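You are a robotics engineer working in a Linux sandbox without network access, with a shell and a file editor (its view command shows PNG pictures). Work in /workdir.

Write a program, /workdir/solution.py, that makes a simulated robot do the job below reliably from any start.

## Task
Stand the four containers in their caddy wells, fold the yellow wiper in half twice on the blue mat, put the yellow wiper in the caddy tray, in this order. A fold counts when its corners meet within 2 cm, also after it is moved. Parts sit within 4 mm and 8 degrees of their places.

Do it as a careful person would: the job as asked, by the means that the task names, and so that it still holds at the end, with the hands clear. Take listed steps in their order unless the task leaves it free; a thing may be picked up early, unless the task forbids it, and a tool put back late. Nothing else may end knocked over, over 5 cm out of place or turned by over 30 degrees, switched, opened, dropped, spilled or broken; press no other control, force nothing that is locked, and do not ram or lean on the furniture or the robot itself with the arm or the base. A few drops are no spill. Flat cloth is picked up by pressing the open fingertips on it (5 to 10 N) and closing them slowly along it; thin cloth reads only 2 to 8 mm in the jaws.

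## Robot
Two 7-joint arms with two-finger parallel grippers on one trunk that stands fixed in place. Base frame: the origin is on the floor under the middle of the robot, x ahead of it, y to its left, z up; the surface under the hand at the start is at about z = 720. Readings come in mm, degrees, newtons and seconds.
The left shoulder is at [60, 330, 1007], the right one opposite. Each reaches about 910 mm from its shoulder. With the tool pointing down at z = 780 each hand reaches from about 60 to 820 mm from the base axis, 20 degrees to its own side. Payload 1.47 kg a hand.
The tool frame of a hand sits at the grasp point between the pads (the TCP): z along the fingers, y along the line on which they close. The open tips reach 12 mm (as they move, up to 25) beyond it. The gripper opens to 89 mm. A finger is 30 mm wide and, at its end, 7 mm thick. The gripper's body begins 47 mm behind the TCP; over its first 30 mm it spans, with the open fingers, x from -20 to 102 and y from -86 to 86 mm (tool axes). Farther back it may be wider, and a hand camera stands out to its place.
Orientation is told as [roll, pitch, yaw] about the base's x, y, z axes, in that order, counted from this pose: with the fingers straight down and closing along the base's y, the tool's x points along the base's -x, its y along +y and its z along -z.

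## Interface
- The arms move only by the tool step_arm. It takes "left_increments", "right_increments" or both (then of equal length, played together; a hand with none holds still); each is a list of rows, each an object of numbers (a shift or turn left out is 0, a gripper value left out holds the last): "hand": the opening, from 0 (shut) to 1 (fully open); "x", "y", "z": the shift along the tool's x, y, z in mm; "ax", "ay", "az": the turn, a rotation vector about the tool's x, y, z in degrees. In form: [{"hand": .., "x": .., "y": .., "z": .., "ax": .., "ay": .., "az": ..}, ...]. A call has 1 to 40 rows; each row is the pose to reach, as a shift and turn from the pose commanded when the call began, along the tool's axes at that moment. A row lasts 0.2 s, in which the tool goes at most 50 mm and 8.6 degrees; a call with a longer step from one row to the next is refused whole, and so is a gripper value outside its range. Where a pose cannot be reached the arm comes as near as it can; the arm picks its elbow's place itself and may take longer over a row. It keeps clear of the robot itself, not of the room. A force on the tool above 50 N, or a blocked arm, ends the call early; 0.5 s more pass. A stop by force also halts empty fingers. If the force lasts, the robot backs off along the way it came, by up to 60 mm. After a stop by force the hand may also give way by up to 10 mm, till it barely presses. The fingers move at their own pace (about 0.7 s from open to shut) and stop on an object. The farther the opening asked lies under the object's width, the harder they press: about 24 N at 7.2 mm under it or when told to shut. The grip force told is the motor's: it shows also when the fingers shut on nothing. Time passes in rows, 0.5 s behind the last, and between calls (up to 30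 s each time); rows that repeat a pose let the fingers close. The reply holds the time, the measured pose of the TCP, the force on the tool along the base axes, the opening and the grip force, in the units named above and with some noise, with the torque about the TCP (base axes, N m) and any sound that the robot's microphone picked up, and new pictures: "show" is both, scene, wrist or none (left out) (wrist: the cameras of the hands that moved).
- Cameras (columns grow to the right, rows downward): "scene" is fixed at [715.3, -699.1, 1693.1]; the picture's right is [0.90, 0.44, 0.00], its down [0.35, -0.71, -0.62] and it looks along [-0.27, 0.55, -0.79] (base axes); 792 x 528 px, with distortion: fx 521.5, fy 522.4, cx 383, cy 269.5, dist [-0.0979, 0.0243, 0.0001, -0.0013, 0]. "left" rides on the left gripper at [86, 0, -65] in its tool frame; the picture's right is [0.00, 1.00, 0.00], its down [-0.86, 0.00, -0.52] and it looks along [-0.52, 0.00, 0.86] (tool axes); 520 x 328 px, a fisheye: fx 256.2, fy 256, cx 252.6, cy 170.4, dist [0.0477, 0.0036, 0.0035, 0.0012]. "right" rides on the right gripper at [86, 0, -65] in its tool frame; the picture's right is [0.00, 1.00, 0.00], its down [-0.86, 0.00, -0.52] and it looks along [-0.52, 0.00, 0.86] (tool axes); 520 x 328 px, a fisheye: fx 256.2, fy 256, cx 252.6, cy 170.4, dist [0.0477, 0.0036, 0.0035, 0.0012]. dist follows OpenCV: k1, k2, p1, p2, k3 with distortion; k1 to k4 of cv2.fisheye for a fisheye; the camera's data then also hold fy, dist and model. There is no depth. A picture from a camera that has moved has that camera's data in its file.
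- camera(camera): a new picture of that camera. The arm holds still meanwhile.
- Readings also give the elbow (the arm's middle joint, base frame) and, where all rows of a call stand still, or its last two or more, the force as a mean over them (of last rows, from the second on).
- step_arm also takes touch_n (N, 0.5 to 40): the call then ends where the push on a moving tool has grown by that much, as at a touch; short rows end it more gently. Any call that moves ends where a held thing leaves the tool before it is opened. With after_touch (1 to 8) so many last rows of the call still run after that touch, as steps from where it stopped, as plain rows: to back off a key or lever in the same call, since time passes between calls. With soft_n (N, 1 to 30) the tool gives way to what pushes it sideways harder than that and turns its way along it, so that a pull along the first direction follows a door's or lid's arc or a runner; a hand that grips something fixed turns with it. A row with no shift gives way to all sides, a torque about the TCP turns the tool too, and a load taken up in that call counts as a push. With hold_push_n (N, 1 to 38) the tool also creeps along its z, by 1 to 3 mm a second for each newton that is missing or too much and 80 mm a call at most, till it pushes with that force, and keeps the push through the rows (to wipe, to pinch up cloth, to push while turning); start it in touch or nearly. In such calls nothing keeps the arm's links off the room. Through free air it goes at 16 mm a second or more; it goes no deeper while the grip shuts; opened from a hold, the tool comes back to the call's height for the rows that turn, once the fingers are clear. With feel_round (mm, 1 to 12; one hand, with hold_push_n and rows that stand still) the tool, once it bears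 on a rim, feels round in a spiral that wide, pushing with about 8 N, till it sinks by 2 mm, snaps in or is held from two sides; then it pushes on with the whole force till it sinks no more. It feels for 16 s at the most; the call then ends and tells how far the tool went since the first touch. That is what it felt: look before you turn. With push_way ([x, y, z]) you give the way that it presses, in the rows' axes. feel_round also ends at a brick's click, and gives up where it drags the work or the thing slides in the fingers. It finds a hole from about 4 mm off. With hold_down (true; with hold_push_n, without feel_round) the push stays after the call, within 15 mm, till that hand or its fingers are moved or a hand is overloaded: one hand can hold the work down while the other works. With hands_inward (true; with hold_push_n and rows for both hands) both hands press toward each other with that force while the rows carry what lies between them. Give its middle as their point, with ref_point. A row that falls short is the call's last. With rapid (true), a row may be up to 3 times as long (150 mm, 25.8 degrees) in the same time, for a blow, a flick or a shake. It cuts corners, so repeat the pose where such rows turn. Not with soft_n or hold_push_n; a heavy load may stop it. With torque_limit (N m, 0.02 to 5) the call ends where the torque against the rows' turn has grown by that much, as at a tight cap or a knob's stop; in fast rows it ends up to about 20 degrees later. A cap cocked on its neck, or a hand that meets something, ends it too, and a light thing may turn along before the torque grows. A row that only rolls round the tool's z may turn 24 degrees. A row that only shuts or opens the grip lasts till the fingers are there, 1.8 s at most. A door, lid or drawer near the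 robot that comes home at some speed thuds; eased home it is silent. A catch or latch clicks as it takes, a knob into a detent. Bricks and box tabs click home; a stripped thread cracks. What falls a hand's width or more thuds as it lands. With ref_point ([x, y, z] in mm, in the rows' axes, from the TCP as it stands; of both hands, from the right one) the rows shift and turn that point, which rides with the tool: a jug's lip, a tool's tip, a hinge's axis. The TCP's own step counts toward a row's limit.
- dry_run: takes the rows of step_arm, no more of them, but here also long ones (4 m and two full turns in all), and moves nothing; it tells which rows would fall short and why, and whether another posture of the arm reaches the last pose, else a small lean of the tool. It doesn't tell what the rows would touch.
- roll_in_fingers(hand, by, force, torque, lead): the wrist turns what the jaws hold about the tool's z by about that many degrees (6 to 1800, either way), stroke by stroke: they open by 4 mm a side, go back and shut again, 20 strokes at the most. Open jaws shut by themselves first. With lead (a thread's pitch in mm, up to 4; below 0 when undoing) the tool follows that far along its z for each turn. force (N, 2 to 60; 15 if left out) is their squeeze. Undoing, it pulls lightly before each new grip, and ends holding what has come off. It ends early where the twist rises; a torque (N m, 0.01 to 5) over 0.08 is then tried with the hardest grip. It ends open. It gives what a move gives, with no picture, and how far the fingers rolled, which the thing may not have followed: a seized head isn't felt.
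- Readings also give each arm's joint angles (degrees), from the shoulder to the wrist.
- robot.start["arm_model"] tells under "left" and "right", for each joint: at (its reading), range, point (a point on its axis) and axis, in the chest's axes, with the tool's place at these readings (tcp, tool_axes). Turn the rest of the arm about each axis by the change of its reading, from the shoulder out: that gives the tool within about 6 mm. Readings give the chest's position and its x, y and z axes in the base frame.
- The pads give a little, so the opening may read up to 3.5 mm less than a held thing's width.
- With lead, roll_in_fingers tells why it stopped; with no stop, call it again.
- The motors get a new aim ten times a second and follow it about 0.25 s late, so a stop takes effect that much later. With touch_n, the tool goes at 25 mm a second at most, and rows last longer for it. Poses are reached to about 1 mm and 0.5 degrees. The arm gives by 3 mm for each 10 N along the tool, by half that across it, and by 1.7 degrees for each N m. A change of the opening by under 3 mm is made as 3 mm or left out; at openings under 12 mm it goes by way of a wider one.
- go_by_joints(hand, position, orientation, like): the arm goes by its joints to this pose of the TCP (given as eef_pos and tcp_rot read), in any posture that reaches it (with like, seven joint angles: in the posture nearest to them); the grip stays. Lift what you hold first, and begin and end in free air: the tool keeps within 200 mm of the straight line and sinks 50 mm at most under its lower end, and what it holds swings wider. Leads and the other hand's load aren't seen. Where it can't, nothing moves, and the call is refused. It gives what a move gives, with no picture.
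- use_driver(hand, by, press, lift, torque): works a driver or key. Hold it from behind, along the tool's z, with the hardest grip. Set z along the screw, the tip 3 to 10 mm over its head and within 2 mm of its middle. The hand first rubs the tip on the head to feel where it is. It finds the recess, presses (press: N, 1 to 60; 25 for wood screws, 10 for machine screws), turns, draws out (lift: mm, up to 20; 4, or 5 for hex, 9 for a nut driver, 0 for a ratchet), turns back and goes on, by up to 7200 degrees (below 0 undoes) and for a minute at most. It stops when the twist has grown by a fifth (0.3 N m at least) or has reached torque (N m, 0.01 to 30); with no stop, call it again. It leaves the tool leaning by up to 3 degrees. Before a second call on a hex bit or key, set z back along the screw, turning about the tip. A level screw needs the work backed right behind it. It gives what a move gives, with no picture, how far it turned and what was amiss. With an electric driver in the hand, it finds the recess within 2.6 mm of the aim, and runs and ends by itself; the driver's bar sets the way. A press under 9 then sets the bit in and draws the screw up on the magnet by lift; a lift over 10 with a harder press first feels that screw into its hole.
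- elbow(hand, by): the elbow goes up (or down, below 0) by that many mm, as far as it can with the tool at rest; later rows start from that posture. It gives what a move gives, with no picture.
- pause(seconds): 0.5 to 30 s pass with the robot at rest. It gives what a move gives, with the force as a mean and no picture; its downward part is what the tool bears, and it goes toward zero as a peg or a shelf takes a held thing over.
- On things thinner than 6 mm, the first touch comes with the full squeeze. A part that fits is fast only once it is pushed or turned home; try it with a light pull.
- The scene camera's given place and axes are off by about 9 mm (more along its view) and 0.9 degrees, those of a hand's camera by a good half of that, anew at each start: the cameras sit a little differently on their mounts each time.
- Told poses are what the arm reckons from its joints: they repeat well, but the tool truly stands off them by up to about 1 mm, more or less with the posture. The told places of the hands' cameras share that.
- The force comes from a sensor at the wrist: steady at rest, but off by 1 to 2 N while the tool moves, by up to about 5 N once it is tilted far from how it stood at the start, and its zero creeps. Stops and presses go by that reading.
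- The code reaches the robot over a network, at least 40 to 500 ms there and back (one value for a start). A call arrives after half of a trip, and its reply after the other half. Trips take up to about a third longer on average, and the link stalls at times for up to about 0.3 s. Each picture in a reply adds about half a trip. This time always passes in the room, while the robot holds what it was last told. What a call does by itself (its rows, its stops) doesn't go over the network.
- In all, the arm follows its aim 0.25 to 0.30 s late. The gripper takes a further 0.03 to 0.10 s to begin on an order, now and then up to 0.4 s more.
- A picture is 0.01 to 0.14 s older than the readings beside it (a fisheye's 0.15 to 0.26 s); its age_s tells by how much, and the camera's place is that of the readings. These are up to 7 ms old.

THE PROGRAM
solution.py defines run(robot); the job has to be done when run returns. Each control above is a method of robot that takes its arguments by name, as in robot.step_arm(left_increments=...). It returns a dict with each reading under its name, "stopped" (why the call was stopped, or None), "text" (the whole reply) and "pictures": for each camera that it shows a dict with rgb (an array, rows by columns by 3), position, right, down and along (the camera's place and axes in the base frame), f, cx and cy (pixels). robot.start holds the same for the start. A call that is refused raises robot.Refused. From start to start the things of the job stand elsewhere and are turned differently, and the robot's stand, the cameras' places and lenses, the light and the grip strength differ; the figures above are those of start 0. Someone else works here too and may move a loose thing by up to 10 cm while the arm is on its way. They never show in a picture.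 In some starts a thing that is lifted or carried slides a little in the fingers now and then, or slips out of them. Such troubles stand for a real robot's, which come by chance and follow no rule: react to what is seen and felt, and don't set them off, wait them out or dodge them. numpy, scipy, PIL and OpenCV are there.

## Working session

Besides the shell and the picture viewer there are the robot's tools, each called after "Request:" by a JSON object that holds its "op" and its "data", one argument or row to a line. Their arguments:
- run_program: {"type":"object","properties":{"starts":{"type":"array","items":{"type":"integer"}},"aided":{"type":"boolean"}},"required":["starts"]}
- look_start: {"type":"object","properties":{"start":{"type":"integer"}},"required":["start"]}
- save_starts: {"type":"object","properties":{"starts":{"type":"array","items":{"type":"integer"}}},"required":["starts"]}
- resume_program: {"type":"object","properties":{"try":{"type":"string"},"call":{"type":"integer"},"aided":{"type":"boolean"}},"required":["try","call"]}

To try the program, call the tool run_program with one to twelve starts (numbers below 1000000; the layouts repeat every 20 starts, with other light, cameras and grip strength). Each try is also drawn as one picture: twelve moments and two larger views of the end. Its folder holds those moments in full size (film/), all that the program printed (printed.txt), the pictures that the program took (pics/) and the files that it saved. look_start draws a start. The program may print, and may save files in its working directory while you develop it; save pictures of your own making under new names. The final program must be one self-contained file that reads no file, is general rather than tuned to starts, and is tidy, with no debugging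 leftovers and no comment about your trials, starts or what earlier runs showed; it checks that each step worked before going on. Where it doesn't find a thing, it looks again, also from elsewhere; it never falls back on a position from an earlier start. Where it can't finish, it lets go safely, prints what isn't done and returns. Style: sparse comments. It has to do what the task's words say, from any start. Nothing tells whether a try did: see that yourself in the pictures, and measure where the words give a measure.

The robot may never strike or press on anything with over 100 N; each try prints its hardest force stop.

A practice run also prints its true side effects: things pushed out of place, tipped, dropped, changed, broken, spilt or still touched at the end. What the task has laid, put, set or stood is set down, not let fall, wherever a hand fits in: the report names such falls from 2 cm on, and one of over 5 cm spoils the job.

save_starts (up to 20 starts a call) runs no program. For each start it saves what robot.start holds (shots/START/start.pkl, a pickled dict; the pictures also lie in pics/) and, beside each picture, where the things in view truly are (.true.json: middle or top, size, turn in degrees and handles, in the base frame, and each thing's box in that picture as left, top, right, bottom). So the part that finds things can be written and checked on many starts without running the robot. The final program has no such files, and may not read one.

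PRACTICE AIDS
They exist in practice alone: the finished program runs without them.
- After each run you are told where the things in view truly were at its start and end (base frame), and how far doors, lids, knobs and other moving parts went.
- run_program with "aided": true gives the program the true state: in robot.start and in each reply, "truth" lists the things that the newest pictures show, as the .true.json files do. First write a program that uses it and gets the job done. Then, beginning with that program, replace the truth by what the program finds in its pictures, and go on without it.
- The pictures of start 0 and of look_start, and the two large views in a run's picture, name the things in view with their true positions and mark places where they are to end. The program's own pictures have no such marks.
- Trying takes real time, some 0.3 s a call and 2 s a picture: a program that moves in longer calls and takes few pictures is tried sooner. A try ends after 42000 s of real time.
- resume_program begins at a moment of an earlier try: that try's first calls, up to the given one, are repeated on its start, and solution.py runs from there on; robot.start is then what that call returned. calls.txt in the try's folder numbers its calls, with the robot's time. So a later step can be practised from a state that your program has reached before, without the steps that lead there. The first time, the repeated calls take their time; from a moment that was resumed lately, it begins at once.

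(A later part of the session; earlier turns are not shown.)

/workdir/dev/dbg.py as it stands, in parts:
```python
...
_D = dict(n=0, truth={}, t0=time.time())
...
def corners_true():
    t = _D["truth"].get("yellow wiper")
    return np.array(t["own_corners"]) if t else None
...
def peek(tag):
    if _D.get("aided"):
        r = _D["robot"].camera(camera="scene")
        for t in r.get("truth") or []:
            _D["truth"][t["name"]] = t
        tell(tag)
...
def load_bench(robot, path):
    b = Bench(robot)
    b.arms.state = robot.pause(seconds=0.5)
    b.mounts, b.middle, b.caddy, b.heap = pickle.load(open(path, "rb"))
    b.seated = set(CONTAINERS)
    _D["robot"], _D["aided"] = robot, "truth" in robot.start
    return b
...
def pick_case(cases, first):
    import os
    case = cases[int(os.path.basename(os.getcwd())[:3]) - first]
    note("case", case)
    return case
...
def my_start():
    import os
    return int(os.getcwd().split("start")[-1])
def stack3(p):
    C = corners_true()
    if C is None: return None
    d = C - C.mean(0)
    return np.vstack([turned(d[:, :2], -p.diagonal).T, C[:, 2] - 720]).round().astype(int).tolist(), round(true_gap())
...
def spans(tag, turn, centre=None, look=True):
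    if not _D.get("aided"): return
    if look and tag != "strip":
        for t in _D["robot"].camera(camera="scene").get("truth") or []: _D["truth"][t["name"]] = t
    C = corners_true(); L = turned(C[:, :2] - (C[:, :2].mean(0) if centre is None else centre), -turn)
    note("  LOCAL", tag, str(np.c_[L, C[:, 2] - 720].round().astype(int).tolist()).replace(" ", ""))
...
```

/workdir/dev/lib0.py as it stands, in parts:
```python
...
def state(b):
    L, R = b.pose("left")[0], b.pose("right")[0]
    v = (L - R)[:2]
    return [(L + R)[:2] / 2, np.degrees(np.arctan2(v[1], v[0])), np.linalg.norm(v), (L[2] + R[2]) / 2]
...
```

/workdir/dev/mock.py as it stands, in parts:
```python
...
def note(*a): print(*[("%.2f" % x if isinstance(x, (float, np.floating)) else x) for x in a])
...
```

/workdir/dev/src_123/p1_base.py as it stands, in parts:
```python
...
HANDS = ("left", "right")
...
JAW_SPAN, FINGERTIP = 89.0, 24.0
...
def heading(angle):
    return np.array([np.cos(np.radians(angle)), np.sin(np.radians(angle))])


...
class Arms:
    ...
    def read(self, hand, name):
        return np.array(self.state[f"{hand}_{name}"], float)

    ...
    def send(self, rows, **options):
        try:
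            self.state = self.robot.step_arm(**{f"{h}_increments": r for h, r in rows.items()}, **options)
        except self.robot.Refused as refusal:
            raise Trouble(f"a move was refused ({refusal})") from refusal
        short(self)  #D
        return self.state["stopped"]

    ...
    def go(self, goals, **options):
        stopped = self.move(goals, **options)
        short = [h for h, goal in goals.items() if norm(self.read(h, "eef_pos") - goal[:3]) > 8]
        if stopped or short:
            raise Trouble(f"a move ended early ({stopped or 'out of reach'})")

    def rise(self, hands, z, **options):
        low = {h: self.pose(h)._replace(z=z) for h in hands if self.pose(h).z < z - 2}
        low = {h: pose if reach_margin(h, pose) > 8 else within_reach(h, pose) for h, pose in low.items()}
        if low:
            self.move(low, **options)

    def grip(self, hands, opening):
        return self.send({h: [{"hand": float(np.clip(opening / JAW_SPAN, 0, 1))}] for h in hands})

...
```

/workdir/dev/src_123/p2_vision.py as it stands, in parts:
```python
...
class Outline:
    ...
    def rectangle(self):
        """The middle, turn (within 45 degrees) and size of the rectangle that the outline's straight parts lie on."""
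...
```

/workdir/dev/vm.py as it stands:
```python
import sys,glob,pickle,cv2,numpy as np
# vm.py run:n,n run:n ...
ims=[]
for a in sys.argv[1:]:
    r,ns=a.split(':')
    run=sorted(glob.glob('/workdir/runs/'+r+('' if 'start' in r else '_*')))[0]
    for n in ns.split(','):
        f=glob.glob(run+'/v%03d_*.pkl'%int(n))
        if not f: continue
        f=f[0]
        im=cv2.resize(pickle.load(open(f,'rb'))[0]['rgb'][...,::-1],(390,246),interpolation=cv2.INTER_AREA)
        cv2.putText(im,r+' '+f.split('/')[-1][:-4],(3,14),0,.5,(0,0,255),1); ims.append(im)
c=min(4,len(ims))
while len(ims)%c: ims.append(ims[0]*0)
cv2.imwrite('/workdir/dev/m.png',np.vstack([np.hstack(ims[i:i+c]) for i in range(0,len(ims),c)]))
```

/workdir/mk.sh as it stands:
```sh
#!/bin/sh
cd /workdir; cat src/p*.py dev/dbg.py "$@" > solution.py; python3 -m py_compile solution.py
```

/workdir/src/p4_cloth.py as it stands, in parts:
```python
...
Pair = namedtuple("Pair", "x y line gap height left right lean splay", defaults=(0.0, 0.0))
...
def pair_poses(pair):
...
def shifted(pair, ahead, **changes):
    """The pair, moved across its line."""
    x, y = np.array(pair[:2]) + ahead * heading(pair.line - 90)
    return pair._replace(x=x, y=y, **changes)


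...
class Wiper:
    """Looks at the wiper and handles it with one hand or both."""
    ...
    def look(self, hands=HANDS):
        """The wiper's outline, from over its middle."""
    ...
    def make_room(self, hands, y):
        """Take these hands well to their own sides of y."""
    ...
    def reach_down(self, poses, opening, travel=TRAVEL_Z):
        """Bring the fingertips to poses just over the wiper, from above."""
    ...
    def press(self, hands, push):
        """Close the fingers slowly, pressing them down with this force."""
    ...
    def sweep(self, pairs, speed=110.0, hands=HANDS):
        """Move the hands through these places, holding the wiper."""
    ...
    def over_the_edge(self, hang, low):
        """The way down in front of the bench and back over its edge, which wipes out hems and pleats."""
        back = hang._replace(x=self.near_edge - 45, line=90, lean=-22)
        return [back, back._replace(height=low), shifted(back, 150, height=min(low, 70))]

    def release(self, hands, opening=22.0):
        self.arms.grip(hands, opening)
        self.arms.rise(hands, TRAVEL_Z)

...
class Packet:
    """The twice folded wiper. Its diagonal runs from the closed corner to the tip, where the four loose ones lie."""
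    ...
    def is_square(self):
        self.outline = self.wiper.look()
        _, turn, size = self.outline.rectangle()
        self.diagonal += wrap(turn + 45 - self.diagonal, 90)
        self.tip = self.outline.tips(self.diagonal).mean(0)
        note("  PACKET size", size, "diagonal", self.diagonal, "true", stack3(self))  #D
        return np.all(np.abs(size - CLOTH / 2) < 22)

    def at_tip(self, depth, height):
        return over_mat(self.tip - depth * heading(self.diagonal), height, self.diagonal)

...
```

Request:
{"op": "run_program", "data": {
  "starts": [4,6,10,11,15,16,18,9,13,14,12,19],
  "aided": true
}}

```text
start 4: the program ran to its end; ended at 756 s after 383 calls; force stops 0; side effects: wk wiper is still touched; picture: runs/127_start4/film.png
truly, at the start (base frame, mm): rinse bottle middle [343.0, 574.0, 790.0], turned -36.0 degrees; swab canister middle [376.0, 434.0, 773.0], turned 156.0 degrees; duster can middle [426.0, 246.0, 782.0], turned -12.0 degrees; lens fluid vial middle [636.0, 189.0, 764.0], turned 6.0 degrees; yellow wiper middle [407.0, 59.0, 734.0], its own corners [[439.0, 111.0, 721.0], [511.0, 81.0, 739.0], [327.0, -43.0, 721.0], [357.0, 141.0, 721.0]], 33% lying open; blue mat top [480.0, 70.0, 720.0], turned -90.0 degrees; caddy tray top [420.0, -240.0, 724.0], turned -90.0 degrees; wipe-down caddy middle [456.0, -240.0, 737.0], turned -90.0 degrees; laser line leaflet middle [791.0, 50.0, 853.0], turned 90.0 degrees
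truly, at the end (base frame, mm): rinse bottle middle [560.0, -158.0, 794.0], turned -36.0 degrees; swab canister middle [561.0, -336.0, 777.0], turned 157.0 degrees; duster can middle [560.0, -277.0, 786.0], turned -11.0 degrees; lens fluid vial middle [560.0, -220.0, 768.0], turned 7.0 degrees; yellow wiper middle [571.0, 154.0, 728.0], its own corners [[656.0, 344.0, 721.0], [580.0, 155.0, 721.0], [572.0, 1.0, 769.0], [433.0, 163.0, 728.0]], 45% lying open; blue mat top [480.0, 70.0, 720.0], turned -90.0 degrees; caddy tray top [420.0, -240.0, 724.0], turned -90.0 degrees; laser line leaflet middle [791.0, 50.0, 853.0], turned 90.0 degrees; wipe-down caddy middle [456.0, -240.0, 737.0], turned -90.0 degrees; beam shield middle [920.0, 355.0, 775.0], turned 180.0 degrees; laser tube middle [968.0, 451.0, 745.0], turned -90.0 degrees; beam shield middle [970.0, 355.0, 775.0], turned 180.0 degrees; slide mount middle [941.0, -230.0, 756.0], turned 180.0 degrees; detector tube middle [1032.0, 451.0, 745.0], turned -90.0 degrees
Taking the wiper anew, since the wiper cannot be taken where it lies.

start 6: the program ran to its end; ended at 600 s after 320 calls; force stops 0; side effects: none; picture: runs/127_start6/film.png
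truly, at the start (base frame, mm): rinse bottle middle [402.0, 107.0, 790.0], turned -30.0 degrees; swab canister middle [481.0, 242.0, 773.0], turned 169.0 degrees; duster can middle [234.0, 170.0, 782.0], turned 155.0 degrees; lens fluid vial middle [296.0, 182.0, 764.0], turned -133.0 degrees; yellow wiper middle [373.0, -86.0, 734.0], its own corners [[412.0, -49.0, 721.0], [462.0, -110.0, 733.0], [278.0, -150.0, 721.0], [330.0, -8.0, 721.0]], 30% lying open; blue mat top [430.0, -80.0, 720.0], turned -90.0 degrees; caddy tray top [370.0, -390.0, 724.0], turned -90.0 degrees; wipe-down caddy middle [406.0, -390.0, 737.0], turned -90.0 degrees; laser line leaflet middle [741.0, -100.0, 853.0], turned 90.0 degrees
truly, at the end (base frame, mm): rinse bottle middle [511.0, -308.0, 794.0], turned -30.0 degrees; swab canister middle [510.0, -487.0, 777.0], turned 169.0 degrees; duster can middle [511.0, -427.0, 786.0], turned -166.0 degrees; lens fluid vial middle [511.0, -370.0, 768.0], turned 48.0 degrees; yellow wiper middle [363.0, -390.0, 730.0], its own corners [[323.0, -310.0, 743.0], [313.0, -302.0, 725.0], [312.0, -303.0, 726.0], [311.0, -305.0, 731.0]], 25% lying open; blue mat top [430.0, -80.0, 720.0], turned -90.0 degrees; caddy tray top [370.0, -390.0, 724.0], turned -90.0 degrees; wipe-down caddy middle [406.0, -390.0, 737.0], turned -90.0 degrees

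start 10: the program ran to its end; ended at 778 s after 415 calls; force stops 0; side effects: wk wiper is still touched; picture: runs/127_start10/film.png
truly, at the start (base frame, mm): rinse bottle middle [489.0, 323.0, 790.0], turned 167.0 degrees; swab canister middle [549.0, 109.0, 773.0], turned 19.0 degrees; duster can middle [368.0, 360.0, 782.0], turned -30.0 degrees; lens fluid vial middle [503.0, 161.0, 764.0], turned -130.0 degrees; yellow wiper middle [430.0, -32.0, 737.0], its own corners [[449.0, 29.0, 721.0], [531.0, -13.0, 735.0], [369.0, -139.0, 721.0], [372.0, 30.0, 721.0]], 30% lying open; blue mat top [480.0, -30.0, 720.0], turned -90.0 degrees; caddy tray top [420.0, -340.0, 724.0], turned -90.0 degrees; wipe-down caddy middle [456.0, -340.0, 737.0], turned -90.0 degrees; laser line leaflet middle [791.0, -50.0, 853.0], turned 90.0 degrees
truly, at the end (base frame, mm): rinse bottle middle [560.0, -258.0, 794.0], turned -54.0 degrees; swab canister middle [560.0, -438.0, 777.0], turned 19.0 degrees; duster can middle [560.0, -377.0, 786.0], turned -32.0 degrees; lens fluid vial middle [560.0, -321.0, 768.0], turned -127.0 degrees; yellow wiper middle [525.0, 288.0, 741.0], its own corners [[575.0, 258.0, 745.0], [432.0, 275.0, 727.0], [513.0, 387.0, 721.0], [425.0, 307.0, 723.0]], 19% lying open; blue mat top [480.0, -30.0, 720.0], turned -90.0 degrees; caddy tray top [420.0, -341.0, 724.0], turned -90.0 degrees; wipe-down caddy middle [456.0, -341.0, 737.0], turned -90.0 degrees; beam shield middle [920.0, 255.0, 775.0], turned 180.0 degrees; laser tube middle [968.0, 351.0, 745.0], turned -90.0 degrees; beam shield middle [970.0, 255.0, 775.0], turned 180.0 degrees
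Taking the wiper anew, since the wiper slipped out.
Taking the wiper anew, since the wiper cannot be taken where it lies.

start 11: the program ran to its end; ended at 742 s after 428 calls; force stops 0; side effects: wk wiper is still touched; picture: runs/127_start11/film.png
truly, at the start (base frame, mm): rinse bottle middle [325.0, 71.0, 790.0], turned 104.0 degrees; swab canister middle [535.0, 246.0, 773.0], turned 48.0 degrees; duster can middle [408.0, 229.0, 782.0], turned 72.0 degrees; lens fluid vial middle [556.0, 65.0, 764.0], turned -154.0 degrees; yellow wiper middle [420.0, -60.0, 735.0], its own corners [[440.0, -10.0, 721.0], [520.0, -27.0, 735.0], [356.0, -165.0, 721.0], [357.0, 6.0, 721.0]], 31% lying open; blue mat top [430.0, -80.0, 720.0], turned -90.0 degrees; caddy tray top [370.0, -390.0, 724.0], turned -90.0 degrees; laser line leaflet middle [741.0, -100.0, 853.0], turned 90.0 degrees; wipe-down caddy middle [406.0, -390.0, 737.0], turned -90.0 degrees; slide mount middle [891.0, -380.0, 756.0], turned 180.0 degrees; cradle mount middle [953.0, -380.0, 758.0], turned 90.0 degrees
truly, at the end (base frame, mm): rinse bottle middle [510.0, -309.0, 794.0], turned 103.0 degrees; swab canister middle [509.0, -486.0, 777.0], turned 47.0 degrees; duster can middle [510.0, -428.0, 786.0], turned 75.0 degrees; lens fluid vial middle [509.0, -372.0, 768.0], turned -152.0 degrees; yellow wiper middle [505.0, 180.0, 731.0], its own corners [[606.0, 132.0, 721.0], [527.0, 302.0, 738.0], [499.0, 199.0, 726.0], [536.0, 38.0, 737.0]], 37% lying open; blue mat top [430.0, -80.0, 720.0], turned -90.0 degrees; caddy tray top [370.0, -390.0, 724.0], turned -90.0 degrees; laser line leaflet middle [741.0, -100.0, 853.0], turned 90.0 degrees; beam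 shield middle [870.0, 205.0, 775.0], turned 180.0 degrees; wipe-down caddy middle [406.0, -390.0, 737.0], turned -90.0 degrees; laser tube middle [918.0, 301.0, 745.0], turned -90.0 degrees; beam shield middle [920.0, 205.0, 775.0], turned 180.0 degrees

start 15: the program ran to its end; ended at 778 s after 432 calls; force stops 0; side effects: wk wiper is still touched; picture: runs/127_start15/film.png
truly, at the start (base frame, mm): rinse bottle middle [551.0, 261.0, 790.0], turned 93.0 degrees; swab canister middle [402.0, 114.0, 773.0], turned -44.0 degrees; duster can middle [542.0, 188.0, 782.0], turned -153.0 degrees; lens fluid vial middle [307.0, 248.0, 764.0], turned 148.0 degrees; yellow wiper middle [467.0, -33.0, 734.0], its own corners [[512.0, 5.0, 721.0], [570.0, -52.0, 736.0], [359.0, -89.0, 722.0], [457.0, 53.0, 721.0]], 31% lying open; blue mat top [480.0, -30.0, 720.0], turned -90.0 degrees; caddy tray top [420.0, -340.0, 724.0], turned -90.0 degrees; wipe-down caddy middle [456.0, -340.0, 737.0], turned -90.0 degrees; laser line leaflet middle [791.0, -50.0, 853.0], turned 90.0 degrees
truly, at the end (base frame, mm): rinse bottle middle [561.0, -259.0, 794.0], turned 93.0 degrees; swab canister middle [559.0, -437.0, 777.0], turned -44.0 degrees; duster can middle [561.0, -378.0, 786.0], turned -153.0 degrees; lens fluid vial middle [561.0, -321.0, 768.0], turned 148.0 degrees; yellow wiper middle [575.0, 245.0, 731.0], its own corners [[488.0, 320.0, 737.0], [565.0, 320.0, 721.0], [625.0, 91.0, 738.0], [632.0, 105.0, 721.0]], 33% lying open; blue mat top [480.0, -30.0, 720.0], turned -90.0 degrees; caddy tray top [420.0, -340.0, 724.0], turned -90.0 degrees; laser line leaflet middle [791.0, -50.0, 853.0], turned 90.0 degrees; wipe-down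 caddy middle [456.0, -341.0, 737.0], turned -90.0 degrees; beam shield middle [920.0, 255.0, 775.0], turned 180.0 degrees; laser tube middle [968.0, 351.0, 745.0], turned -90.0 degrees; beam shield middle [970.0, 255.0, 775.0], turned 180.0 degrees

start 16: the program ran to its end; ended at 752 s after 395 calls; force stops 0; side effects: wk wiper is still touched; picture: runs/127_start16/film.png
truly, at the start (base frame, mm): rinse bottle middle [340.0, 244.0, 790.0], turned -40.0 degrees; swab canister middle [326.0, 451.0, 773.0], turned 107.0 degrees; duster can middle [446.0, 393.0, 782.0], turned -52.0 degrees; lens fluid vial middle [314.0, 178.0, 764.0], turned -99.0 degrees; yellow wiper middle [390.0, 19.0, 735.0], its own corners [[428.0, 70.0, 721.0], [482.0, 17.0, 740.0], [315.0, -55.0, 721.0], [341.0, 88.0, 721.0]], 29% lying open; blue mat top [430.0, 20.0, 720.0], turned -90.0 degrees; caddy tray top [370.0, -290.0, 724.0], turned -90.0 degrees; wipe-down caddy middle [406.0, -290.0, 737.0], turned -90.0 degrees; laser line leaflet middle [741.0, 0.0, 853.0], turned 90.0 degrees
truly, at the end (base frame, mm): rinse bottle middle [510.0, -209.0, 794.0], turned -40.0 degrees; duster can middle [509.0, -327.0, 786.0], turned -53.0 degrees; lens fluid vial middle [509.0, -270.0, 768.0], turned -98.0 degrees; yellow wiper middle [506.0, 49.0, 734.0], its own corners [[532.0, -65.0, 761.0], [472.0, 138.0, 726.0], [462.0, 196.0, 721.0], [528.0, -60.0, 747.0]], 21% lying open; blue mat top [430.0, 20.0, 720.0], turned -90.0 degrees; caddy tray top [370.0, -290.0, 724.0], turned -90.0 degrees; laser line leaflet middle [741.0, 0.0, 853.0], turned 90.0 degrees; wipe-down caddy middle [406.0, -290.0, 737.0], turned -90.0 degrees

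start 18: the program ran to its end; ended at 745 s after 333 calls; force stops 0; side effects: wk wiper is still touched; picture: runs/127_start18/film.png
truly, at the start (base frame, mm): rinse bottle middle [529.0, 176.0, 790.0], turned 44.0 degrees; swab canister middle [480.0, 388.0, 773.0], turned -3.0 degrees; duster can middle [272.0, 334.0, 782.0], turned -44.0 degrees; lens fluid vial middle [305.0, 150.0, 764.0], turned 95.0 degrees; yellow wiper middle [376.0, -117.0, 736.0], its own corners [[411.0, -73.0, 721.0], [469.0, -144.0, 736.0], [277.0, -194.0, 721.0], [353.0, -42.0, 721.0]], 29% lying open; blue mat top [430.0, -80.0, 720.0], turned -90.0 degrees; caddy tray top [370.0, -390.0, 724.0], turned -90.0 degrees; beam shield middle [870.0, 205.0, 775.0], turned 180.0 degrees; wipe-down caddy middle [406.0, -390.0, 737.0], turned -90.0 degrees; laser line leaflet middle [741.0, -100.0, 853.0], turned 90.0 degrees; beam shield middle [920.0, 205.0, 775.0], turned 180.0 degrees; laser tube middle [918.0, 301.0, 745.0], turned -90.0 degrees; filter slide middle [970.0, 205.0, 749.0], turned 180.0 degrees
truly, at the end (base frame, mm): rinse bottle middle [510.0, -309.0, 794.0], turned 43.0 degrees; swab canister middle [509.0, -487.0, 777.0], turned -3.0 degrees; duster can middle [510.0, -428.0, 786.0], turned -44.0 degrees; lens fluid vial middle [510.0, -372.0, 768.0], turned 95.0 degrees; yellow wiper middle [471.0, 264.0, 733.0], its own corners [[416.0, 167.0, 734.0], [476.0, 312.0, 721.0], [381.0, 283.0, 729.0], [423.0, 133.0, 732.0]], 33% lying open; blue mat top [430.0, -80.0, 720.0], turned -90.0 degrees; caddy tray top [370.0, -390.0, 724.0], turned -90.0 degrees; wipe-down caddy middle [406.0, -390.0, 737.0], turned -90.0 degrees; beam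 shield middle [870.0, 205.0, 775.0], turned 180.0 degrees; laser tube middle [918.0, 301.0, 745.0], turned -90.0 degrees; beam shield middle [920.0, 205.0, 775.0], turned 180.0 degrees
Taking the wiper anew, since the wiper cannot be taken where it lies.
Taking the wiper anew, since the wiper cannot be taken where it lies.
Taking the wiper anew, since the wiper slipped out.

start 9: the program ran to its end; ended at 772 s after 411 calls; force stops 0; side effects: wk wiper is still touched; picture: runs/127_start9/film.png
truly, at the start (base frame, mm): rinse bottle middle [328.0, 243.0, 790.0], turned 29.0 degrees; swab canister middle [602.0, 323.0, 773.0], turned 162.0 degrees; duster can middle [406.0, 232.0, 782.0], turned -95.0 degrees; lens fluid vial middle [314.0, 409.0, 764.0], turned 160.0 degrees; yellow wiper middle [424.0, 18.0, 734.0], its own corners [[455.0, 95.0, 721.0], [523.0, 17.0, 737.0], [347.0, -81.0, 721.0], [370.0, 85.0, 721.0]], 31% lying open; blue mat top [480.0, 20.0, 720.0], turned -90.0 degrees; caddy tray top [420.0, -290.0, 724.0], turned -90.0 degrees; wipe-down caddy middle [456.0, -290.0, 737.0], turned -90.0 degrees; laser line leaflet middle [791.0, 0.0, 853.0], turned 90.0 degrees
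truly, at the end (base frame, mm): rinse bottle middle [560.0, -208.0, 794.0], turned 26.0 degrees; swab canister middle [560.0, -386.0, 777.0], turned 162.0 degrees; duster can middle [559.0, -326.0, 786.0], turned -35.0 degrees; lens fluid vial middle [560.0, -270.0, 768.0], turned -20.0 degrees; yellow wiper middle [569.0, 124.0, 725.0], its own corners [[660.0, 316.0, 721.0], [462.0, 163.0, 725.0], [586.0, -66.0, 756.0], [436.0, 146.0, 721.0]], 47% lying open; blue mat top [480.0, 20.0, 720.0], turned -90.0 degrees; caddy tray top [420.0, -290.0, 724.0], turned -90.0 degrees; laser line leaflet middle [791.0, 0.0, 853.0], turned 90.0 degrees; wipe-down caddy middle [456.0, -290.0, 737.0], turned -90.0 degrees; beam shield middle [920.0, 305.0, 775.0], turned 180.0 degrees; beam shield middle [970.0, 305.0, 775.0], turned 180.0 degrees; slide mount middle [941.0, -280.0, 756.0], turned 180.0 degrees; detector tube middle [1032.0, 401.0, 745.0], turned -90.0 degrees

start 13: the program ran to its end; ended at 382 s after 261 calls; force stops 0; side effects: none; picture: runs/127_start13/film.png
truly, at the start (base frame, mm): rinse bottle middle [541.0, 324.0, 790.0], turned 76.0 degrees; swab canister middle [665.0, 438.0, 773.0], turned 163.0 degrees; duster can middle [573.0, 107.0, 782.0], turned 47.0 degrees; lens fluid vial middle [525.0, 190.0, 764.0], turned 122.0 degrees; yellow wiper middle [642.0, -35.0, 736.0], its own corners [[656.0, 39.0, 721.0], [734.0, -16.0, 743.0], [582.0, -142.0, 721.0], [589.0, 25.0, 721.0]], 29% lying open; blue mat top [630.0, -30.0, 720.0], turned -90.0 degrees; caddy tray top [570.0, -340.0, 724.0], turned -90.0 degrees; wipe-down caddy middle [606.0, -340.0, 737.0], turned -90.0 degrees
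truly, at the end (base frame, mm): rinse bottle middle [709.0, -259.0, 794.0], turned 79.0 degrees; swab canister middle [480.0, -135.0, 773.0], turned 170.0 degrees; duster can middle [710.0, -376.0, 786.0], turned 46.0 degrees; lens fluid vial middle [710.0, -319.0, 768.0], turned 122.0 degrees; yellow wiper middle [642.0, -35.0, 736.0], its own corners [[656.0, 39.0, 721.0], [734.0, -16.0, 743.0], [582.0, -142.0, 721.0], [589.0, 25.0, 721.0]], 29% lying open; blue mat top [630.0, -30.0, 720.0], turned -90.0 degrees; caddy tray top [570.0, -340.0, 724.0], turned -90.0 degrees; wipe-down caddy middle [606.0, -340.0, 737.0], turned -90.0 degrees
Not done: the swab canister does not stand in its well; the wiper does not lie folded in the tray.

start 14: the program ran to its end; ended at 828 s after 465 calls; force stops 0; side effects: none; picture: runs/127_start14/film.png
truly, at the start (base frame, mm): rinse bottle middle [330.0, 550.0, 790.0], turned 102.0 degrees; swab canister middle [303.0, 318.0, 773.0], turned -148.0 degrees; duster can middle [529.0, 470.0, 782.0], turned -180.0 degrees; lens fluid vial middle [405.0, 590.0, 764.0], turned -7.0 degrees; yellow wiper middle [399.0, 60.0, 734.0], its own corners [[440.0, 83.0, 721.0], [490.0, 24.0, 740.0], [284.0, 4.0, 721.0], [403.0, 140.0, 721.0]], 29% lying open; blue mat top [430.0, 70.0, 720.0], turned -90.0 degrees; caddy tray top [370.0, -240.0, 724.0], turned -90.0 degrees; laser line leaflet middle [741.0, 50.0, 853.0], turned 90.0 degrees; wipe-down caddy middle [406.0, -240.0, 737.0], turned -90.0 degrees
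truly, at the end (base frame, mm): rinse bottle middle [509.0, -157.0, 794.0], turned 101.0 degrees; swab canister middle [509.0, -336.0, 777.0], turned -148.0 degrees; duster can middle [510.0, -277.0, 786.0], turned -179.0 degrees; lens fluid vial middle [510.0, -220.0, 768.0], turned 172.0 degrees; yellow wiper middle [377.0, -236.0, 730.0], its own corners [[336.0, -140.0, 732.0], [336.0, -140.0, 730.0], [332.0, -157.0, 731.0], [328.0, -157.0, 730.0]], 25% lying open; blue mat top [430.0, 70.0, 720.0], turned -90.0 degrees; caddy tray top [370.0, -240.0, 724.0], turned -90.0 degrees; wipe-down caddy middle [406.0, -240.0, 737.0], turned -90.0 degrees

start 12: the program ran to its end; ended at 766 s after 401 calls; force stops 0; side effects: wk wiper is still touched; picture: runs/127_start12/film.png
truly, at the start (base frame, mm): rinse bottle middle [627.0, 77.0, 790.0], turned -165.0 degrees; swab canister middle [665.0, 244.0, 773.0], turned -160.0 degrees; duster can middle [514.0, 211.0, 782.0], turned -150.0 degrees; lens fluid vial middle [526.0, 380.0, 764.0], turned -162.0 degrees; yellow wiper middle [501.0, -25.0, 735.0], its own corners [[545.0, 47.0, 721.0], [588.0, -50.0, 729.0], [402.0, -99.0, 722.0], [487.0, 52.0, 722.0]], 29% lying open; blue mat top [580.0, -80.0, 720.0], turned -90.0 degrees; caddy tray top [520.0, -390.0, 724.0], turned -90.0 degrees; wipe-down caddy middle [556.0, -390.0, 737.0], turned -90.0 degrees
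truly, at the end (base frame, mm): rinse bottle middle [661.0, -308.0, 794.0], turned -166.0 degrees; swab canister middle [660.0, -487.0, 777.0], turned -160.0 degrees; duster can middle [660.0, -427.0, 786.0], turned -150.0 degrees; lens fluid vial middle [660.0, -369.0, 768.0], turned 18.0 degrees; yellow wiper middle [589.0, 291.0, 728.0], its own corners [[500.0, 143.0, 721.0], [570.0, 200.0, 722.0], [651.0, 296.0, 748.0], [508.0, 271.0, 742.0]], 33% lying open; blue mat top [580.0, -80.0, 720.0], turned -90.0 degrees; caddy tray top [520.0, -390.0, 724.0], turned -90.0 degrees; wipe-down caddy middle [556.0, -390.0, 737.0], turned -90.0 degrees; beam shield middle [1020.0, 205.0, 775.0], turned 180.0 degrees; laser tube middle [1068.0, 301.0, 745.0], turned -90.0 degrees; beam shield middle [1070.0, 205.0, 775.0], turned 180.0 degrees
Taking the wiper anew, since the wiper cannot be taken where it lies.
Taking the wiper anew, since the wiper cannot be taken where it lies.
Taking the wiper anew, since the wiper cannot be taken where it lies.
Taking the wiper anew, since the wiper cannot be taken where it lies.

start 19: the program ran to its end; ended at 743 s after 360 calls; force stops 0; side effects: none; picture: runs/127_start19/film.png
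truly, at the start (base frame, mm): rinse bottle middle [611.0, 225.0, 790.0], turned 47.0 degrees; swab canister middle [396.0, 7.0, 773.0], turned -69.0 degrees; duster can middle [412.0, 257.0, 782.0], turned 147.0 degrees; lens fluid vial middle [278.0, 313.0, 764.0], turned -142.0 degrees; yellow wiper middle [387.0, -151.0, 736.0], its own corners [[418.0, -104.0, 721.0], [475.0, -167.0, 734.0], [302.0, -249.0, 721.0], [351.0, -72.0, 721.0]], 30% lying open; blue mat top [430.0, -130.0, 720.0], turned -90.0 degrees; caddy tray top [370.0, -440.0, 724.0], turned -90.0 degrees; wipe-down caddy middle [406.0, -440.0, 737.0], turned -90.0 degrees; laser line leaflet middle [741.0, -150.0, 853.0], turned 90.0 degrees
truly, at the end (base frame, mm): rinse bottle middle [509.0, -357.0, 794.0], turned 95.0 degrees; swab canister middle [509.0, -536.0, 777.0], turned -69.0 degrees; duster can middle [509.0, -477.0, 786.0], turned -153.0 degrees; lens fluid vial middle [510.0, -419.0, 768.0], turned 125.0 degrees; yellow wiper middle [398.0, 33.0, 725.0], its own corners [[322.0, 93.0, 724.0], [339.0, 107.0, 726.0], [329.0, 109.0, 721.0], [329.0, 103.0, 723.0]], 25% lying open; blue mat top [430.0, -130.0, 720.0], turned -90.0 degrees; caddy tray top [370.0, -440.0, 724.0], turned -90.0 degrees; wipe-down caddy middle [406.0, -440.0, 737.0], turned -90.0 degrees; laser line leaflet middle [741.0, -150.0, 853.0], turned 90.0 degrees
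```

```bash
cd /workdir; python3 dev/sum.py 127 | sed 's/<stopped in row [0-9]* (\([a-z]*\) hand): the held thing left[^>]*>/<lost \1>/g' | cut -c1-1200
```

```text
== 4: seated 4 t243 near275
 | w4.3 | r q1.2 c2:2 w2.3 g282 | l q1.3 c1:2 w2.3 g252 | m290/280/266 w6.4,2.9 | m293/293/294 FLAT t423
 w2.3,2.3 strip flaw 2.6 [[150,0,1],[147,0,3],[-149,1,9],[-149,0,3]] 84 w9.9 pinched v52 [[117,69,1],[111,68,3],[-114,69,9],[-113,68,3]]
  P [185.  140.5] d 131.18 true ([[-33,13,21,-1],[-29,-50,-25,104],[1,4,9,5]],155) REDO 501.30
 | w2.9 | !(the wiper cannot be taken where it lies 552.50) | w3.2 | r q0.8 c1:4 w2.3 g282 | l q1.3 c0:1 w3.2 g237 | r q0.7 c2:24 w2.9 g380 | RESULT timeup
== 6: seated 4 t194 near225
 | w2.5 | l q1.3 c0:102 w3.2 g242 | r q0.9 c2:3 w2.9 g327 | l q1.3 c1:1 w2.2 g250 | r q1.2 c0:28 w10.8 g271 | m291/273/259 w2.9,2.5 | m290/290/290 FLAT t462
 w2.5,2.5 strip flaw 2.9 [[-142,-2,15],[145,2,13],[145,-1,10],[-148,2,1]] 84 w4.3 pinched v53 [[-103,59,14],[115,65,14],[116,61,11],[-113,64,1]]
  P [148. 146.] d 139.15 true ([[-9,4,2,4],[-6,-1,3,3],[21,1,2,8]],24)
  M v56 fan 5.74 curl 7.24 true ([[-9,4,2,4],[-6,-1,3,3],[21,1,2,8]],24)
  P [147.5 146. ] d 139.08 true ([[-9,4,2,4],[-6,-1,3,3],[21,1,2,8]],24) w4.3
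  P [144.  142.5] d 119.77 true ([[-8,3,3,2],[-5,0,1,3],[23,5,6,11]],22)
  M v61 fan 5.63 curl 8.91 true ([[-8,3,3,2],[-5,0,1,3],[23,5,6,11]],22) PASSED 1 REDO 599.50
 | RESULT timeup
== 9: <lost right> !(the rinse bottle slipped ) seated 4 t204 near274
 | w2.3 | r q1.2 c0:2 w4.0 g264 | l q0.8 c3:2 w3.6 g248 | m291/274/281 w2.3,4.3 | m289/290/292 FLAT t388
 w2.3,2.3 strip flaw 2.6 [[-148,-1,3],[-148,1,1],[149,0,1],[146,0,3]] 76 w4.3 pinched v49 [[-112,72,3],[-112,73,1],[136,38,1],[126,38,3]]
  P [151.  147.5] d 135.19 true ([[6,5,3,-14],[-15,-16,22,9],[5,1,1,1]],38)
  M v52 fan 38.01 curl 1.64 true ([[6,5,3,-14],[-15,-16,22,9],[5,1,1,1]],38) REDO 476.70
 | w5.6 | r q0.6 c3:45 w6.8 g258 | l q0.4 c0:63 w7.6 g258 | r q0.5 c3:21 w6.5 g261 | l q0.8 c0:3 w2.9 g280 | r q1.2 c2:3 w3.2 g385 | RESULT timeup
== 10: <lost right> !(a move ended early (stopped in row 8 (right hand): the held ) <lost right> !(a move ended early (stopped in row 5 (right hand): the held ) seated 4 t306 near274
 | w8.1 | r q1.3 c2:2 w2.2 g315 | l q1.2 c1:2 w2.2 g239 | m289/263/250 w2.2,2.2 | m290/290/290 FLAT t474
 w2.2,2.2 strip flaw 2.5 [[148,0,1],[148,-1,3],[-147,1,6],[-150,0,1]] 84 w4.4 pinched v60 [[117,69,1],[106,68,3],[-113,70,7],[-115,68,1]]
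  P [145. 149.] d 136.25 true ([[3,-8,3,3],[5,-19,5,8],[1,2,8,2]],29)
  M v63 fan 30.37 curl 5.10 true ([[3,-8,3,3],[5,-19,5,8],[1,2,8,2]],29) REDO 559.50
 | w2.2 | r q1.1 c0:2 w3.0 g350 | l q1.3 c1:0 w1.9 !(the wiper slipped out 666.30) | w8.1 | !(the wiper cannot be taken where it lies 725.60) | w6.7 | RESULT timeup
== 11: seated 4 t167 near224
 | w6.6 | r q0.8 c2:3 w2.4 g276 | l q1.3 c3:3 w2.4 g252 | r q1.2 c0:35 w3.5 g239 | l q1.3 c1:0 w2.4 g195 | r q1.2 c2:2 w2.4 g220 | l q1.3 c3:2 w2.4 g249 | r q1.0 c0:24 w3.5 g254 | l q1.1 c1:3 w2.4 g217 | r q1.3 c2:1 w2.4 g212 | l q1.3 c3:1 w2.4 g246 | r q0.9 c0:24 w3.1 g251 | l q1.2 c1:4 w6.3 g215 | RESULT timeup
== 12: seated 4 t260 near374
 | w4.7 | r q1.2 c1:2 w2.5 g284 | l q1.3 c0:2 w2.5 g251 | m291/284/275 FLAT t395
 w2.5,2.5 strip flaw 2.1 [[150,1,1],[-148,0,1],[-149,-2,4],[147,1,3]] 84 w4.3 pinched v57 [[110,66,1],[-101,73,1],[-103,71,4],[107,66,3]]
  P [144. 151.] d 138.43 true ([[-3,2,4,-4],[5,-4,-6,5],[2,1,7,1]],15)
  M v60 fan 2.82 curl 4.95 true ([[-3,2,4,-4],[5,-4,-6,5],[2,1,7,1]],15)
  P [143.5 151. ] d 138.56 true ([[-3,2,4,-4],[5,-4,-6,5],[2,1,7,1]],15) w3.1
  P [144.5 149. ] d 112.29 true ([[-3,3,4,-4],[5,-5,-4,4],[6,6,10,5]],12)
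  M v65 fan 3.82 curl 2.96 true ([[-3,3,4,-4],[5,-5,-4,4],[6,6,10,5]],12) PASSED 1 REDO 524.90
 | w8.4 | !(the wiper cannot be taken where it lies 562.60) | w4.3 | !(the wiper cannot be taken where it lies 614.80) | w11.2 | !(the wiper cannot be taken where it lies 662.90) | w2.5 | !(the wiper cannot be taken where it lies 717.10) | w8.1 | RESULT timeup
== 13: <lost left> !(the swab canister did not go into its well ) !(the swab canister is not in the fingers ) !(the swab canister is not in the fingers ) !(the swab canister is not in the fingers ) !(the swab canister cannot be taken where it lies ) !(the swab canister cannot be taken where it lies ) !(the swab canister is not in the fingers ) !(the swab canister is not in the fingers ) !(the swab canister cannot be taken where it lies ) seated 3 t378 near424
 RESULT False 381.70
== 14: seated 4 t226 near224
 | w2.6 | r q1.2 c1:2 w2.6 g355 | l q1.3 c0:1 w2.6 g256 | m290/284/282 FLAT t361
 w2.6,2.6 strip flaw 3.0 [[150,-2,1],[-148,1,1],[-147,0,3],[146,1,3]] 84 w6.1 pinched v57 [[111,61,2],[-107,62,1],[-107,62,7],[107,64,2]]
  P [148.5 149. ] d 134.56 true ([[0,1,1,-2],[2,1,-3,1],[2,4,11,1]],11)
  M v60 fan 2.85 curl 5.57 true ([[0,1,1,-2],[2,1,-3,1],[2,4,11,1]],11)
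  P [148.5 149. ] d 134.63 true ([[0,1,1,-2],[2,1,-3,1],[2,4,11,1]],11) w3.8
  P [145. 146.] d 118.03 true ([[1,1,-1,0],[2,2,-3,-1],[6,8,13,5]],9)
  M v65 fan 5.81 curl 5.10 true ([[1,1,-1,0],[2,2,-3,-1],[6,8,13,5]],9) PASSED 1 REDO 492.80
 | w4.5 | l q1.3 c0:1 w2.6 g338 | r q0.9 c2:2 w2.6 g385 | l q1.1 c1:2 w2.6 g249 | m292/257/193 w6.1,5.8 | m293/290/292 FLAT t699
 w2.6,2.6 strip flaw 2.6 [[149,0,4],[147,-2,6],[-146,1,11],[-149,1,3]] 76 w4.8 pinched v74 [[120,74,4],[114,71,6],[-101,80,6],[-107,77,3]]
  P [146.5 153.5] d 134.47 true ([[5,2,-3,-4],[-6,-2,2,6],[4,2,6,5]],15)
  M v77 fan 2.82 curl 1.25 true ([[5,2,-3,-4],[-6,-2,2,6],[4,2,6,5]],15)
  P [146.5 153.5] d 134.53 true ([[5,2,-3,-4],[-6,-2,2,6],[4,2,6,5]],15) w4.8
  P [142.5 150.5] d 113.21 true ([[7,7,-7,-6],[-6,-6,4,8],[12,10,11,10]],19)
  M v82 fan 3.84 curl 6.17 true ([[7,7,-7,-6],[-6,-6,4,8],[12,10,11,10]],19) PASSED 2 REDO 827.90
 | RESULT timeup
== 15: seated 4 t191 near275
 | w3.2 | l q1.2 c0:3 w3.2 g298 | r q1.3 c1:2 w2.4 g239 | l q1.3 c2:3 w2.4 g241 | m288/247/222 w2.4,8.0 | m291/290/290 FLAT t394
 w2.4,2.4 strip flaw 3.9 [[-150,-4,1],[-143,-1,15],[149,2,5],[144,3,1]] 76 w3.6 pinched v51 [[-123,65,1],[-109,69,15],[122,70,6],[117,72,1]]
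  P [172.5 146. ] d 131.94 true ([[10,-7,-1,-2],[23,-6,-10,-6],[1,18,1,4]],38) REDO 464.20
 | w6.9 | r q1.1 c3:26 w6.9 g253 | l q0.3 c0:4 w5.6 g264 | l q0.2 c1:60 w8.8 g253 | r q0.8 c2:3 w5.2 g263 | l q0.3 c0:1 w4.1 g257 | l q0.7 c1:101 w9.9 g307 | RESULT timeup
== 16: seated 4 t231 near224
 | w10.8 | r q1.3 c1:2 w2.3 g310 | l q1.3 c0:2 w2.8 g247 | m290/282/275 FLAT t370
 w2.3,2.3 strip flaw 3.0 [[148,0,1],[-148,2,1],[-147,-2,3],[146,0,4]] 84 w7.6 pinched v50 [[111,68,1],[-94,87,1],[-93,86,3],[108,68,4]]
  P [133.5 153.5] d 122.30 true ([[-5,7,7,-10],[12,-12,-12,12],[2,1,2,1]],29)
  M v53 fan 29.10 curl -8.10 true ([[-5,7,7,-10],[12,-12,-12,12],[2,1,2,1]],29) REDO 456.50
 | w5.3 | r q0.9 c3:145 w5.5 g233 | l q0.9 c2:2 w2.8 g281 | r q0.9 c0:2 w4.4 g257 | l q0.1 c2:8 w3.9 g248 | l q0.1 c2:6 w3.7 g251 | RESULT timeup
== 18: seated 4 t224 near224
 | w6.0 | !(the wiper cannot be taken where it lies 266.10) | w6.8 | !(the wiper cannot be taken where it lies 323.30) | w4.1 | r q1.0 c2:1 w2.4 g247 | l q1.2 c1:2 w1.2 <lost left> !(the wiper slipped out 462.60) | w7.7 | l q0.8 c3:48 w8.8 g194 | r q1.3 c0:0 w2.7 g249 | m287/262/168 w3.2,2.4 | w0.0 | w2.7 | RESULT timeup
== 19: <lost left> !(a move ended early (stopped in row 2 (left hand): the held t) <lost right> !(a move ended early (stopped in row 10 (right hand): the held) !(the lens fluid vial slipped ) !(the lens fluid vial cannot be taken where it lies ) <lost right> !(a move ended early (stopped in row 12 (right hand): the held) seated 4 t471 near224
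 | w3.7 | l q1.2 c2:4 w2.5 g252 | r q1.2 c1:2 w2.5 g249 | m289/279/267 w2.5,2.5 | m290/290/292 FLAT t654
 w2.5,5.3 strip flaw 7.1 [[-152,-6,1],[-144,0,2],[153,2,6],[142,3,1]] 76 w4.0 pinched v81 [[-118,58,1],[-107,65,2],[123,70,7],[113,71,1]]
  P [148.5 146. ] d 133.43 true ([[-2,-3,5,1],[13,-9,-4,1],[4,6,1,3]],22)
  M v84 fan 19.01 curl -0.93 true ([[-2,-3,5,1],[13,-9,-4,1],[4,6,1,3]],22) REDO 742.40
 | RESULT timeup
```

```bash
cd /workdir && python3 dev/vm.py 127_start4:52,53,54 127_start6:53 127_start9:49,51 127_start10:60,62 127_start12:57,59 127_start14:57,59,74,76 127_start15:51,52 127_start16:50,52 127_start19:81,83
```

```text
(no output)
```

View /workdir/dev/m.png

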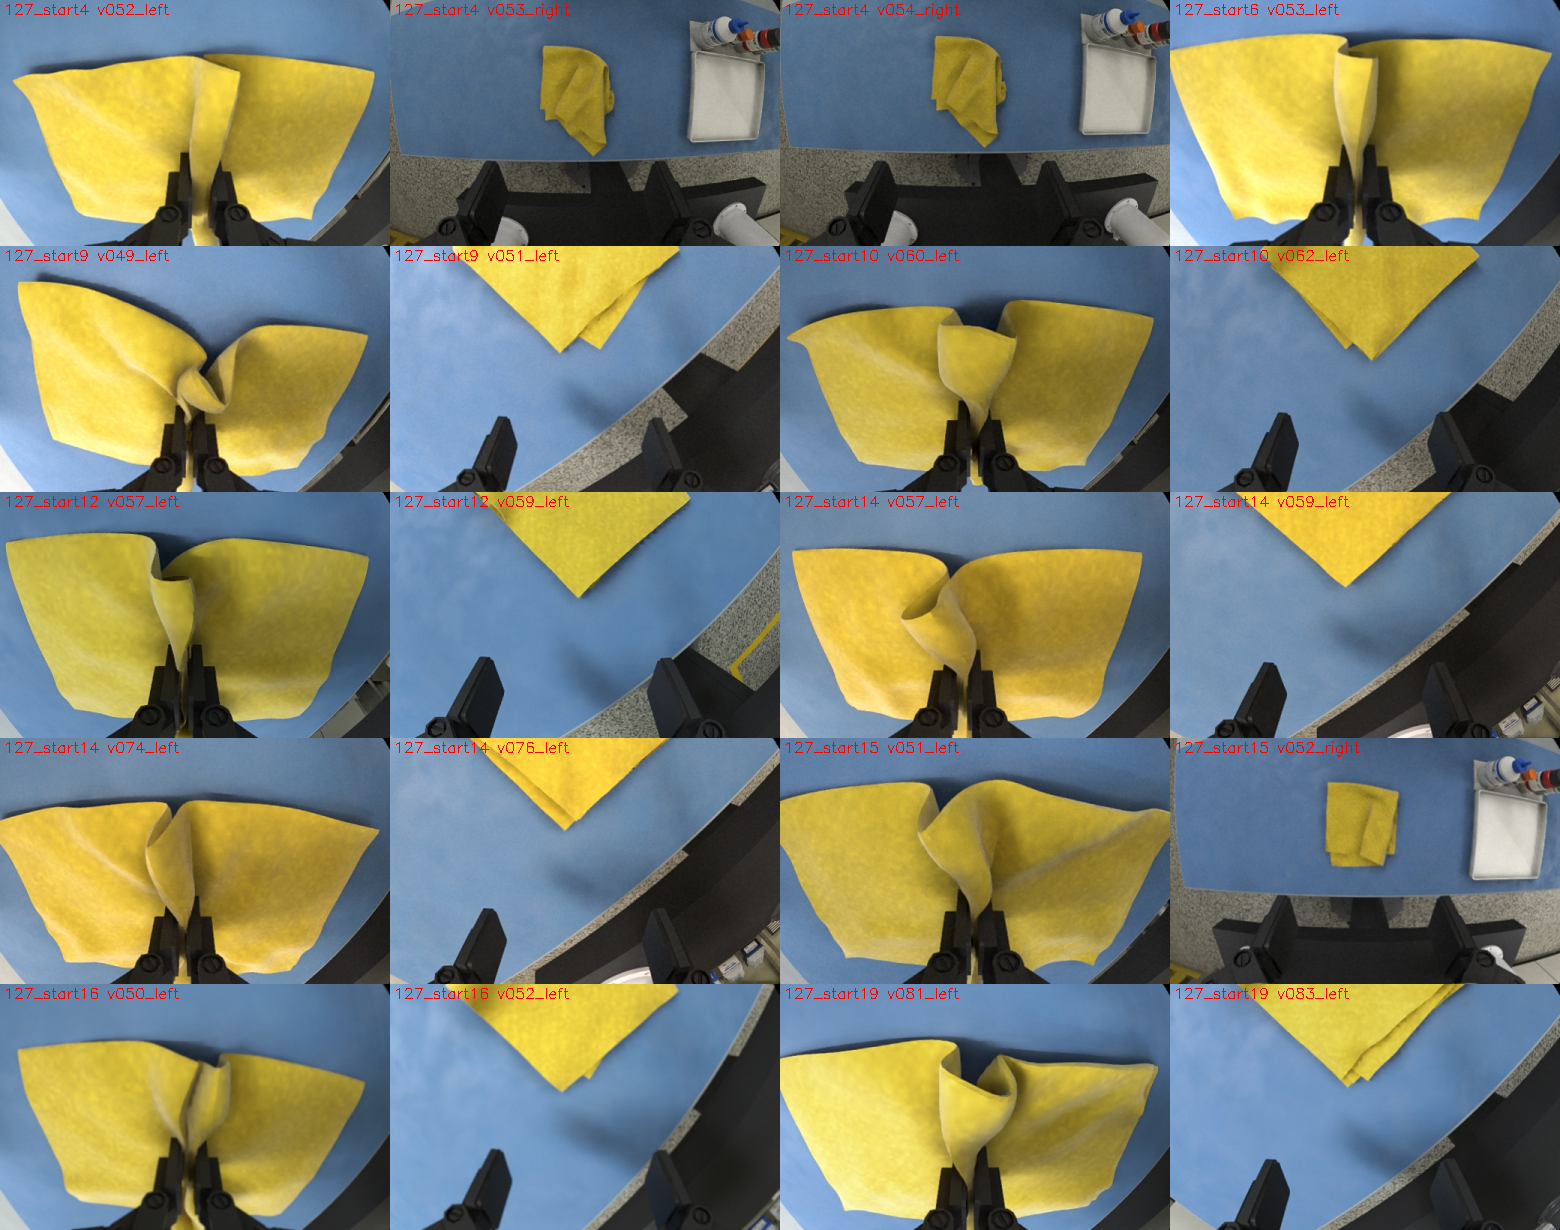

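```bash
cd /workdir && cat > dev/m9.py <<'E'
CASES = [dict(two=1, os=(76, 64, 76, 64), probe=1), dict(two=0, os=(64, 76, 64, 84))]
FIRST = 128
def unpinch(arms, hands, o, push=7):
    arms.send({h: [{"hand": float(w) / JAW_SPAN} for w in np.r_[np.arange(14, o, 7), o, o]] for h in hands}, hold_push_n=push)
    note("  unpinch", arms.state["stopped"], [(arms.pose(h).z, arms.read(h, "force")[2]) for h in hands])
def run(robot):
    k = pick_case(CASES, FIRST)
    b = load_bench(robot, BENCH % my_start())
    wiper = Wiper(b); arms = b.arms; H = list(HANDS) if k["two"] else ["left"]
    peek("start"); wiper.spot = corners_true()[:, :2].mean(0)
    middle, turn, size = wiper.look().rectangle()
    spans("strip", turn, middle, False)
    take = Pair(*(middle - 4 * k["two"] * heading(turn + 90)), turn + 90, 114 * k["two"], 3, 180 * k["two"], 0, splay=k["two"])
    poses = {h: pair_poses(take)[h] for h in H}
    if not k["two"]: wiper.make_room(["right"], middle[1])
    for n, o in enumerate(k["os"]):
        if n:
            unpinch(arms, H, min(k["os"][n - 1] + 6, 88)); spans("undone", turn, middle)
            arms.go({h: p._replace(z=760) for h, p in poses.items()}); arms.go({h: p._replace(z=760) for h, p in poses.items()}, opening=o); arms.go(poses, speed=90)
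        else:
            wiper.reach_down(poses, o)
        wiper.press(H, k.get("push", 7))
        b.look("left"); spans("pinched %d" % o, turn, middle, False)
    hang = take._replace(height=150, splay=4 * k["two"])
    high, low, _ = wiper.over_the_edge(hang._replace(y=wiper.lane + 40), 55)
    laid = [shifted(low, ahead, height=13, lean=-30) for ahead in (130, 260)]
    wiper.sweep([take, hang, high, low, shifted(low, 70), *laid], 80, H)
    spans("laid", 0, np.array(laid[-1][:2]))
    wiper.spot = np.array(shifted(laid[-1], -50)[:2])
    wiper.release(H)
    p = Packet(wiper); p.is_square()
    if k.get("probe"):
        wiper.make_room(["right"], p.tip[1])
        for n, (o, push) in enumerate(((36, 2), (44, 2), (36, 4), (44, 3.5), (36, 7))):
            pose = p.at_tip(45, 12)
            if n: arms.go({"left": pose._replace(z=770)}, opening=o); arms.go({"left": pose})
            else: wiper.reach_down({"left": pose}, o)
            wiper.press(["left"], push); note("probe", o, push); b.look("left"); note(stack3(p))
            arms.grip(["left"], 30); arms.rise(["left"], 770)
    note("wall", time.time() - _D["t0"], time.ctime())
BENCH = "/workdir/runs/116_start%d/bench.pkl"
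E
./mk.sh dev/m9.py
```

```text
(no output)
```

Request:
{"op": "resume_program", "data": {
  "try": "116_start14",
  "call": 246,
  "aided": true
}}

```text
start 14: the program ran to its end; ended at 562 s after 82 calls; force stops 0; side effects: none; picture: runs/128_start14/film.png
truly, at the start (base frame, mm): rinse bottle middle [330.0, 550.0, 790.0], turned 102.0 degrees; swab canister middle [303.0, 318.0, 773.0], turned -148.0 degrees; duster can middle [529.0, 470.0, 782.0], turned -180.0 degrees; lens fluid vial middle [405.0, 590.0, 764.0], turned -7.0 degrees; yellow wiper middle [399.0, 60.0, 734.0], its own corners [[440.0, 83.0, 721.0], [490.0, 24.0, 740.0], [284.0, 4.0, 721.0], [403.0, 140.0, 721.0]], 29% lying open; blue mat top [430.0, 70.0, 720.0], turned -90.0 degrees; caddy tray top [370.0, -240.0, 724.0], turned -90.0 degrees; laser line leaflet middle [741.0, 50.0, 853.0], turned 90.0 degrees; wipe-down caddy middle [406.0, -240.0, 737.0], turned -90.0 degrees
truly, at the end (base frame, mm): rinse bottle middle [510.0, -156.0, 794.0], turned 100.0 degrees; swab canister middle [510.0, -335.0, 777.0], turned -147.0 degrees; duster can middle [511.0, -276.0, 786.0], turned -179.0 degrees; lens fluid vial middle [509.0, -219.0, 768.0], turned 173.0 degrees; yellow wiper middle [395.0, 142.0, 725.0], its own corners [[324.0, 200.0, 722.0], [327.0, 225.0, 723.0], [333.0, 227.0, 738.0], [326.0, 200.0, 721.0]], 27% lying open; blue mat top [430.0, 70.0, 720.0], turned -90.0 degrees; caddy tray top [370.0, -239.0, 724.0], turned -90.0 degrees; wipe-down caddy middle [406.0, -239.0, 737.0], turned -90.0 degrees; laser line leaflet middle [741.0, 50.0, 853.0], turned 90.0 degrees
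```

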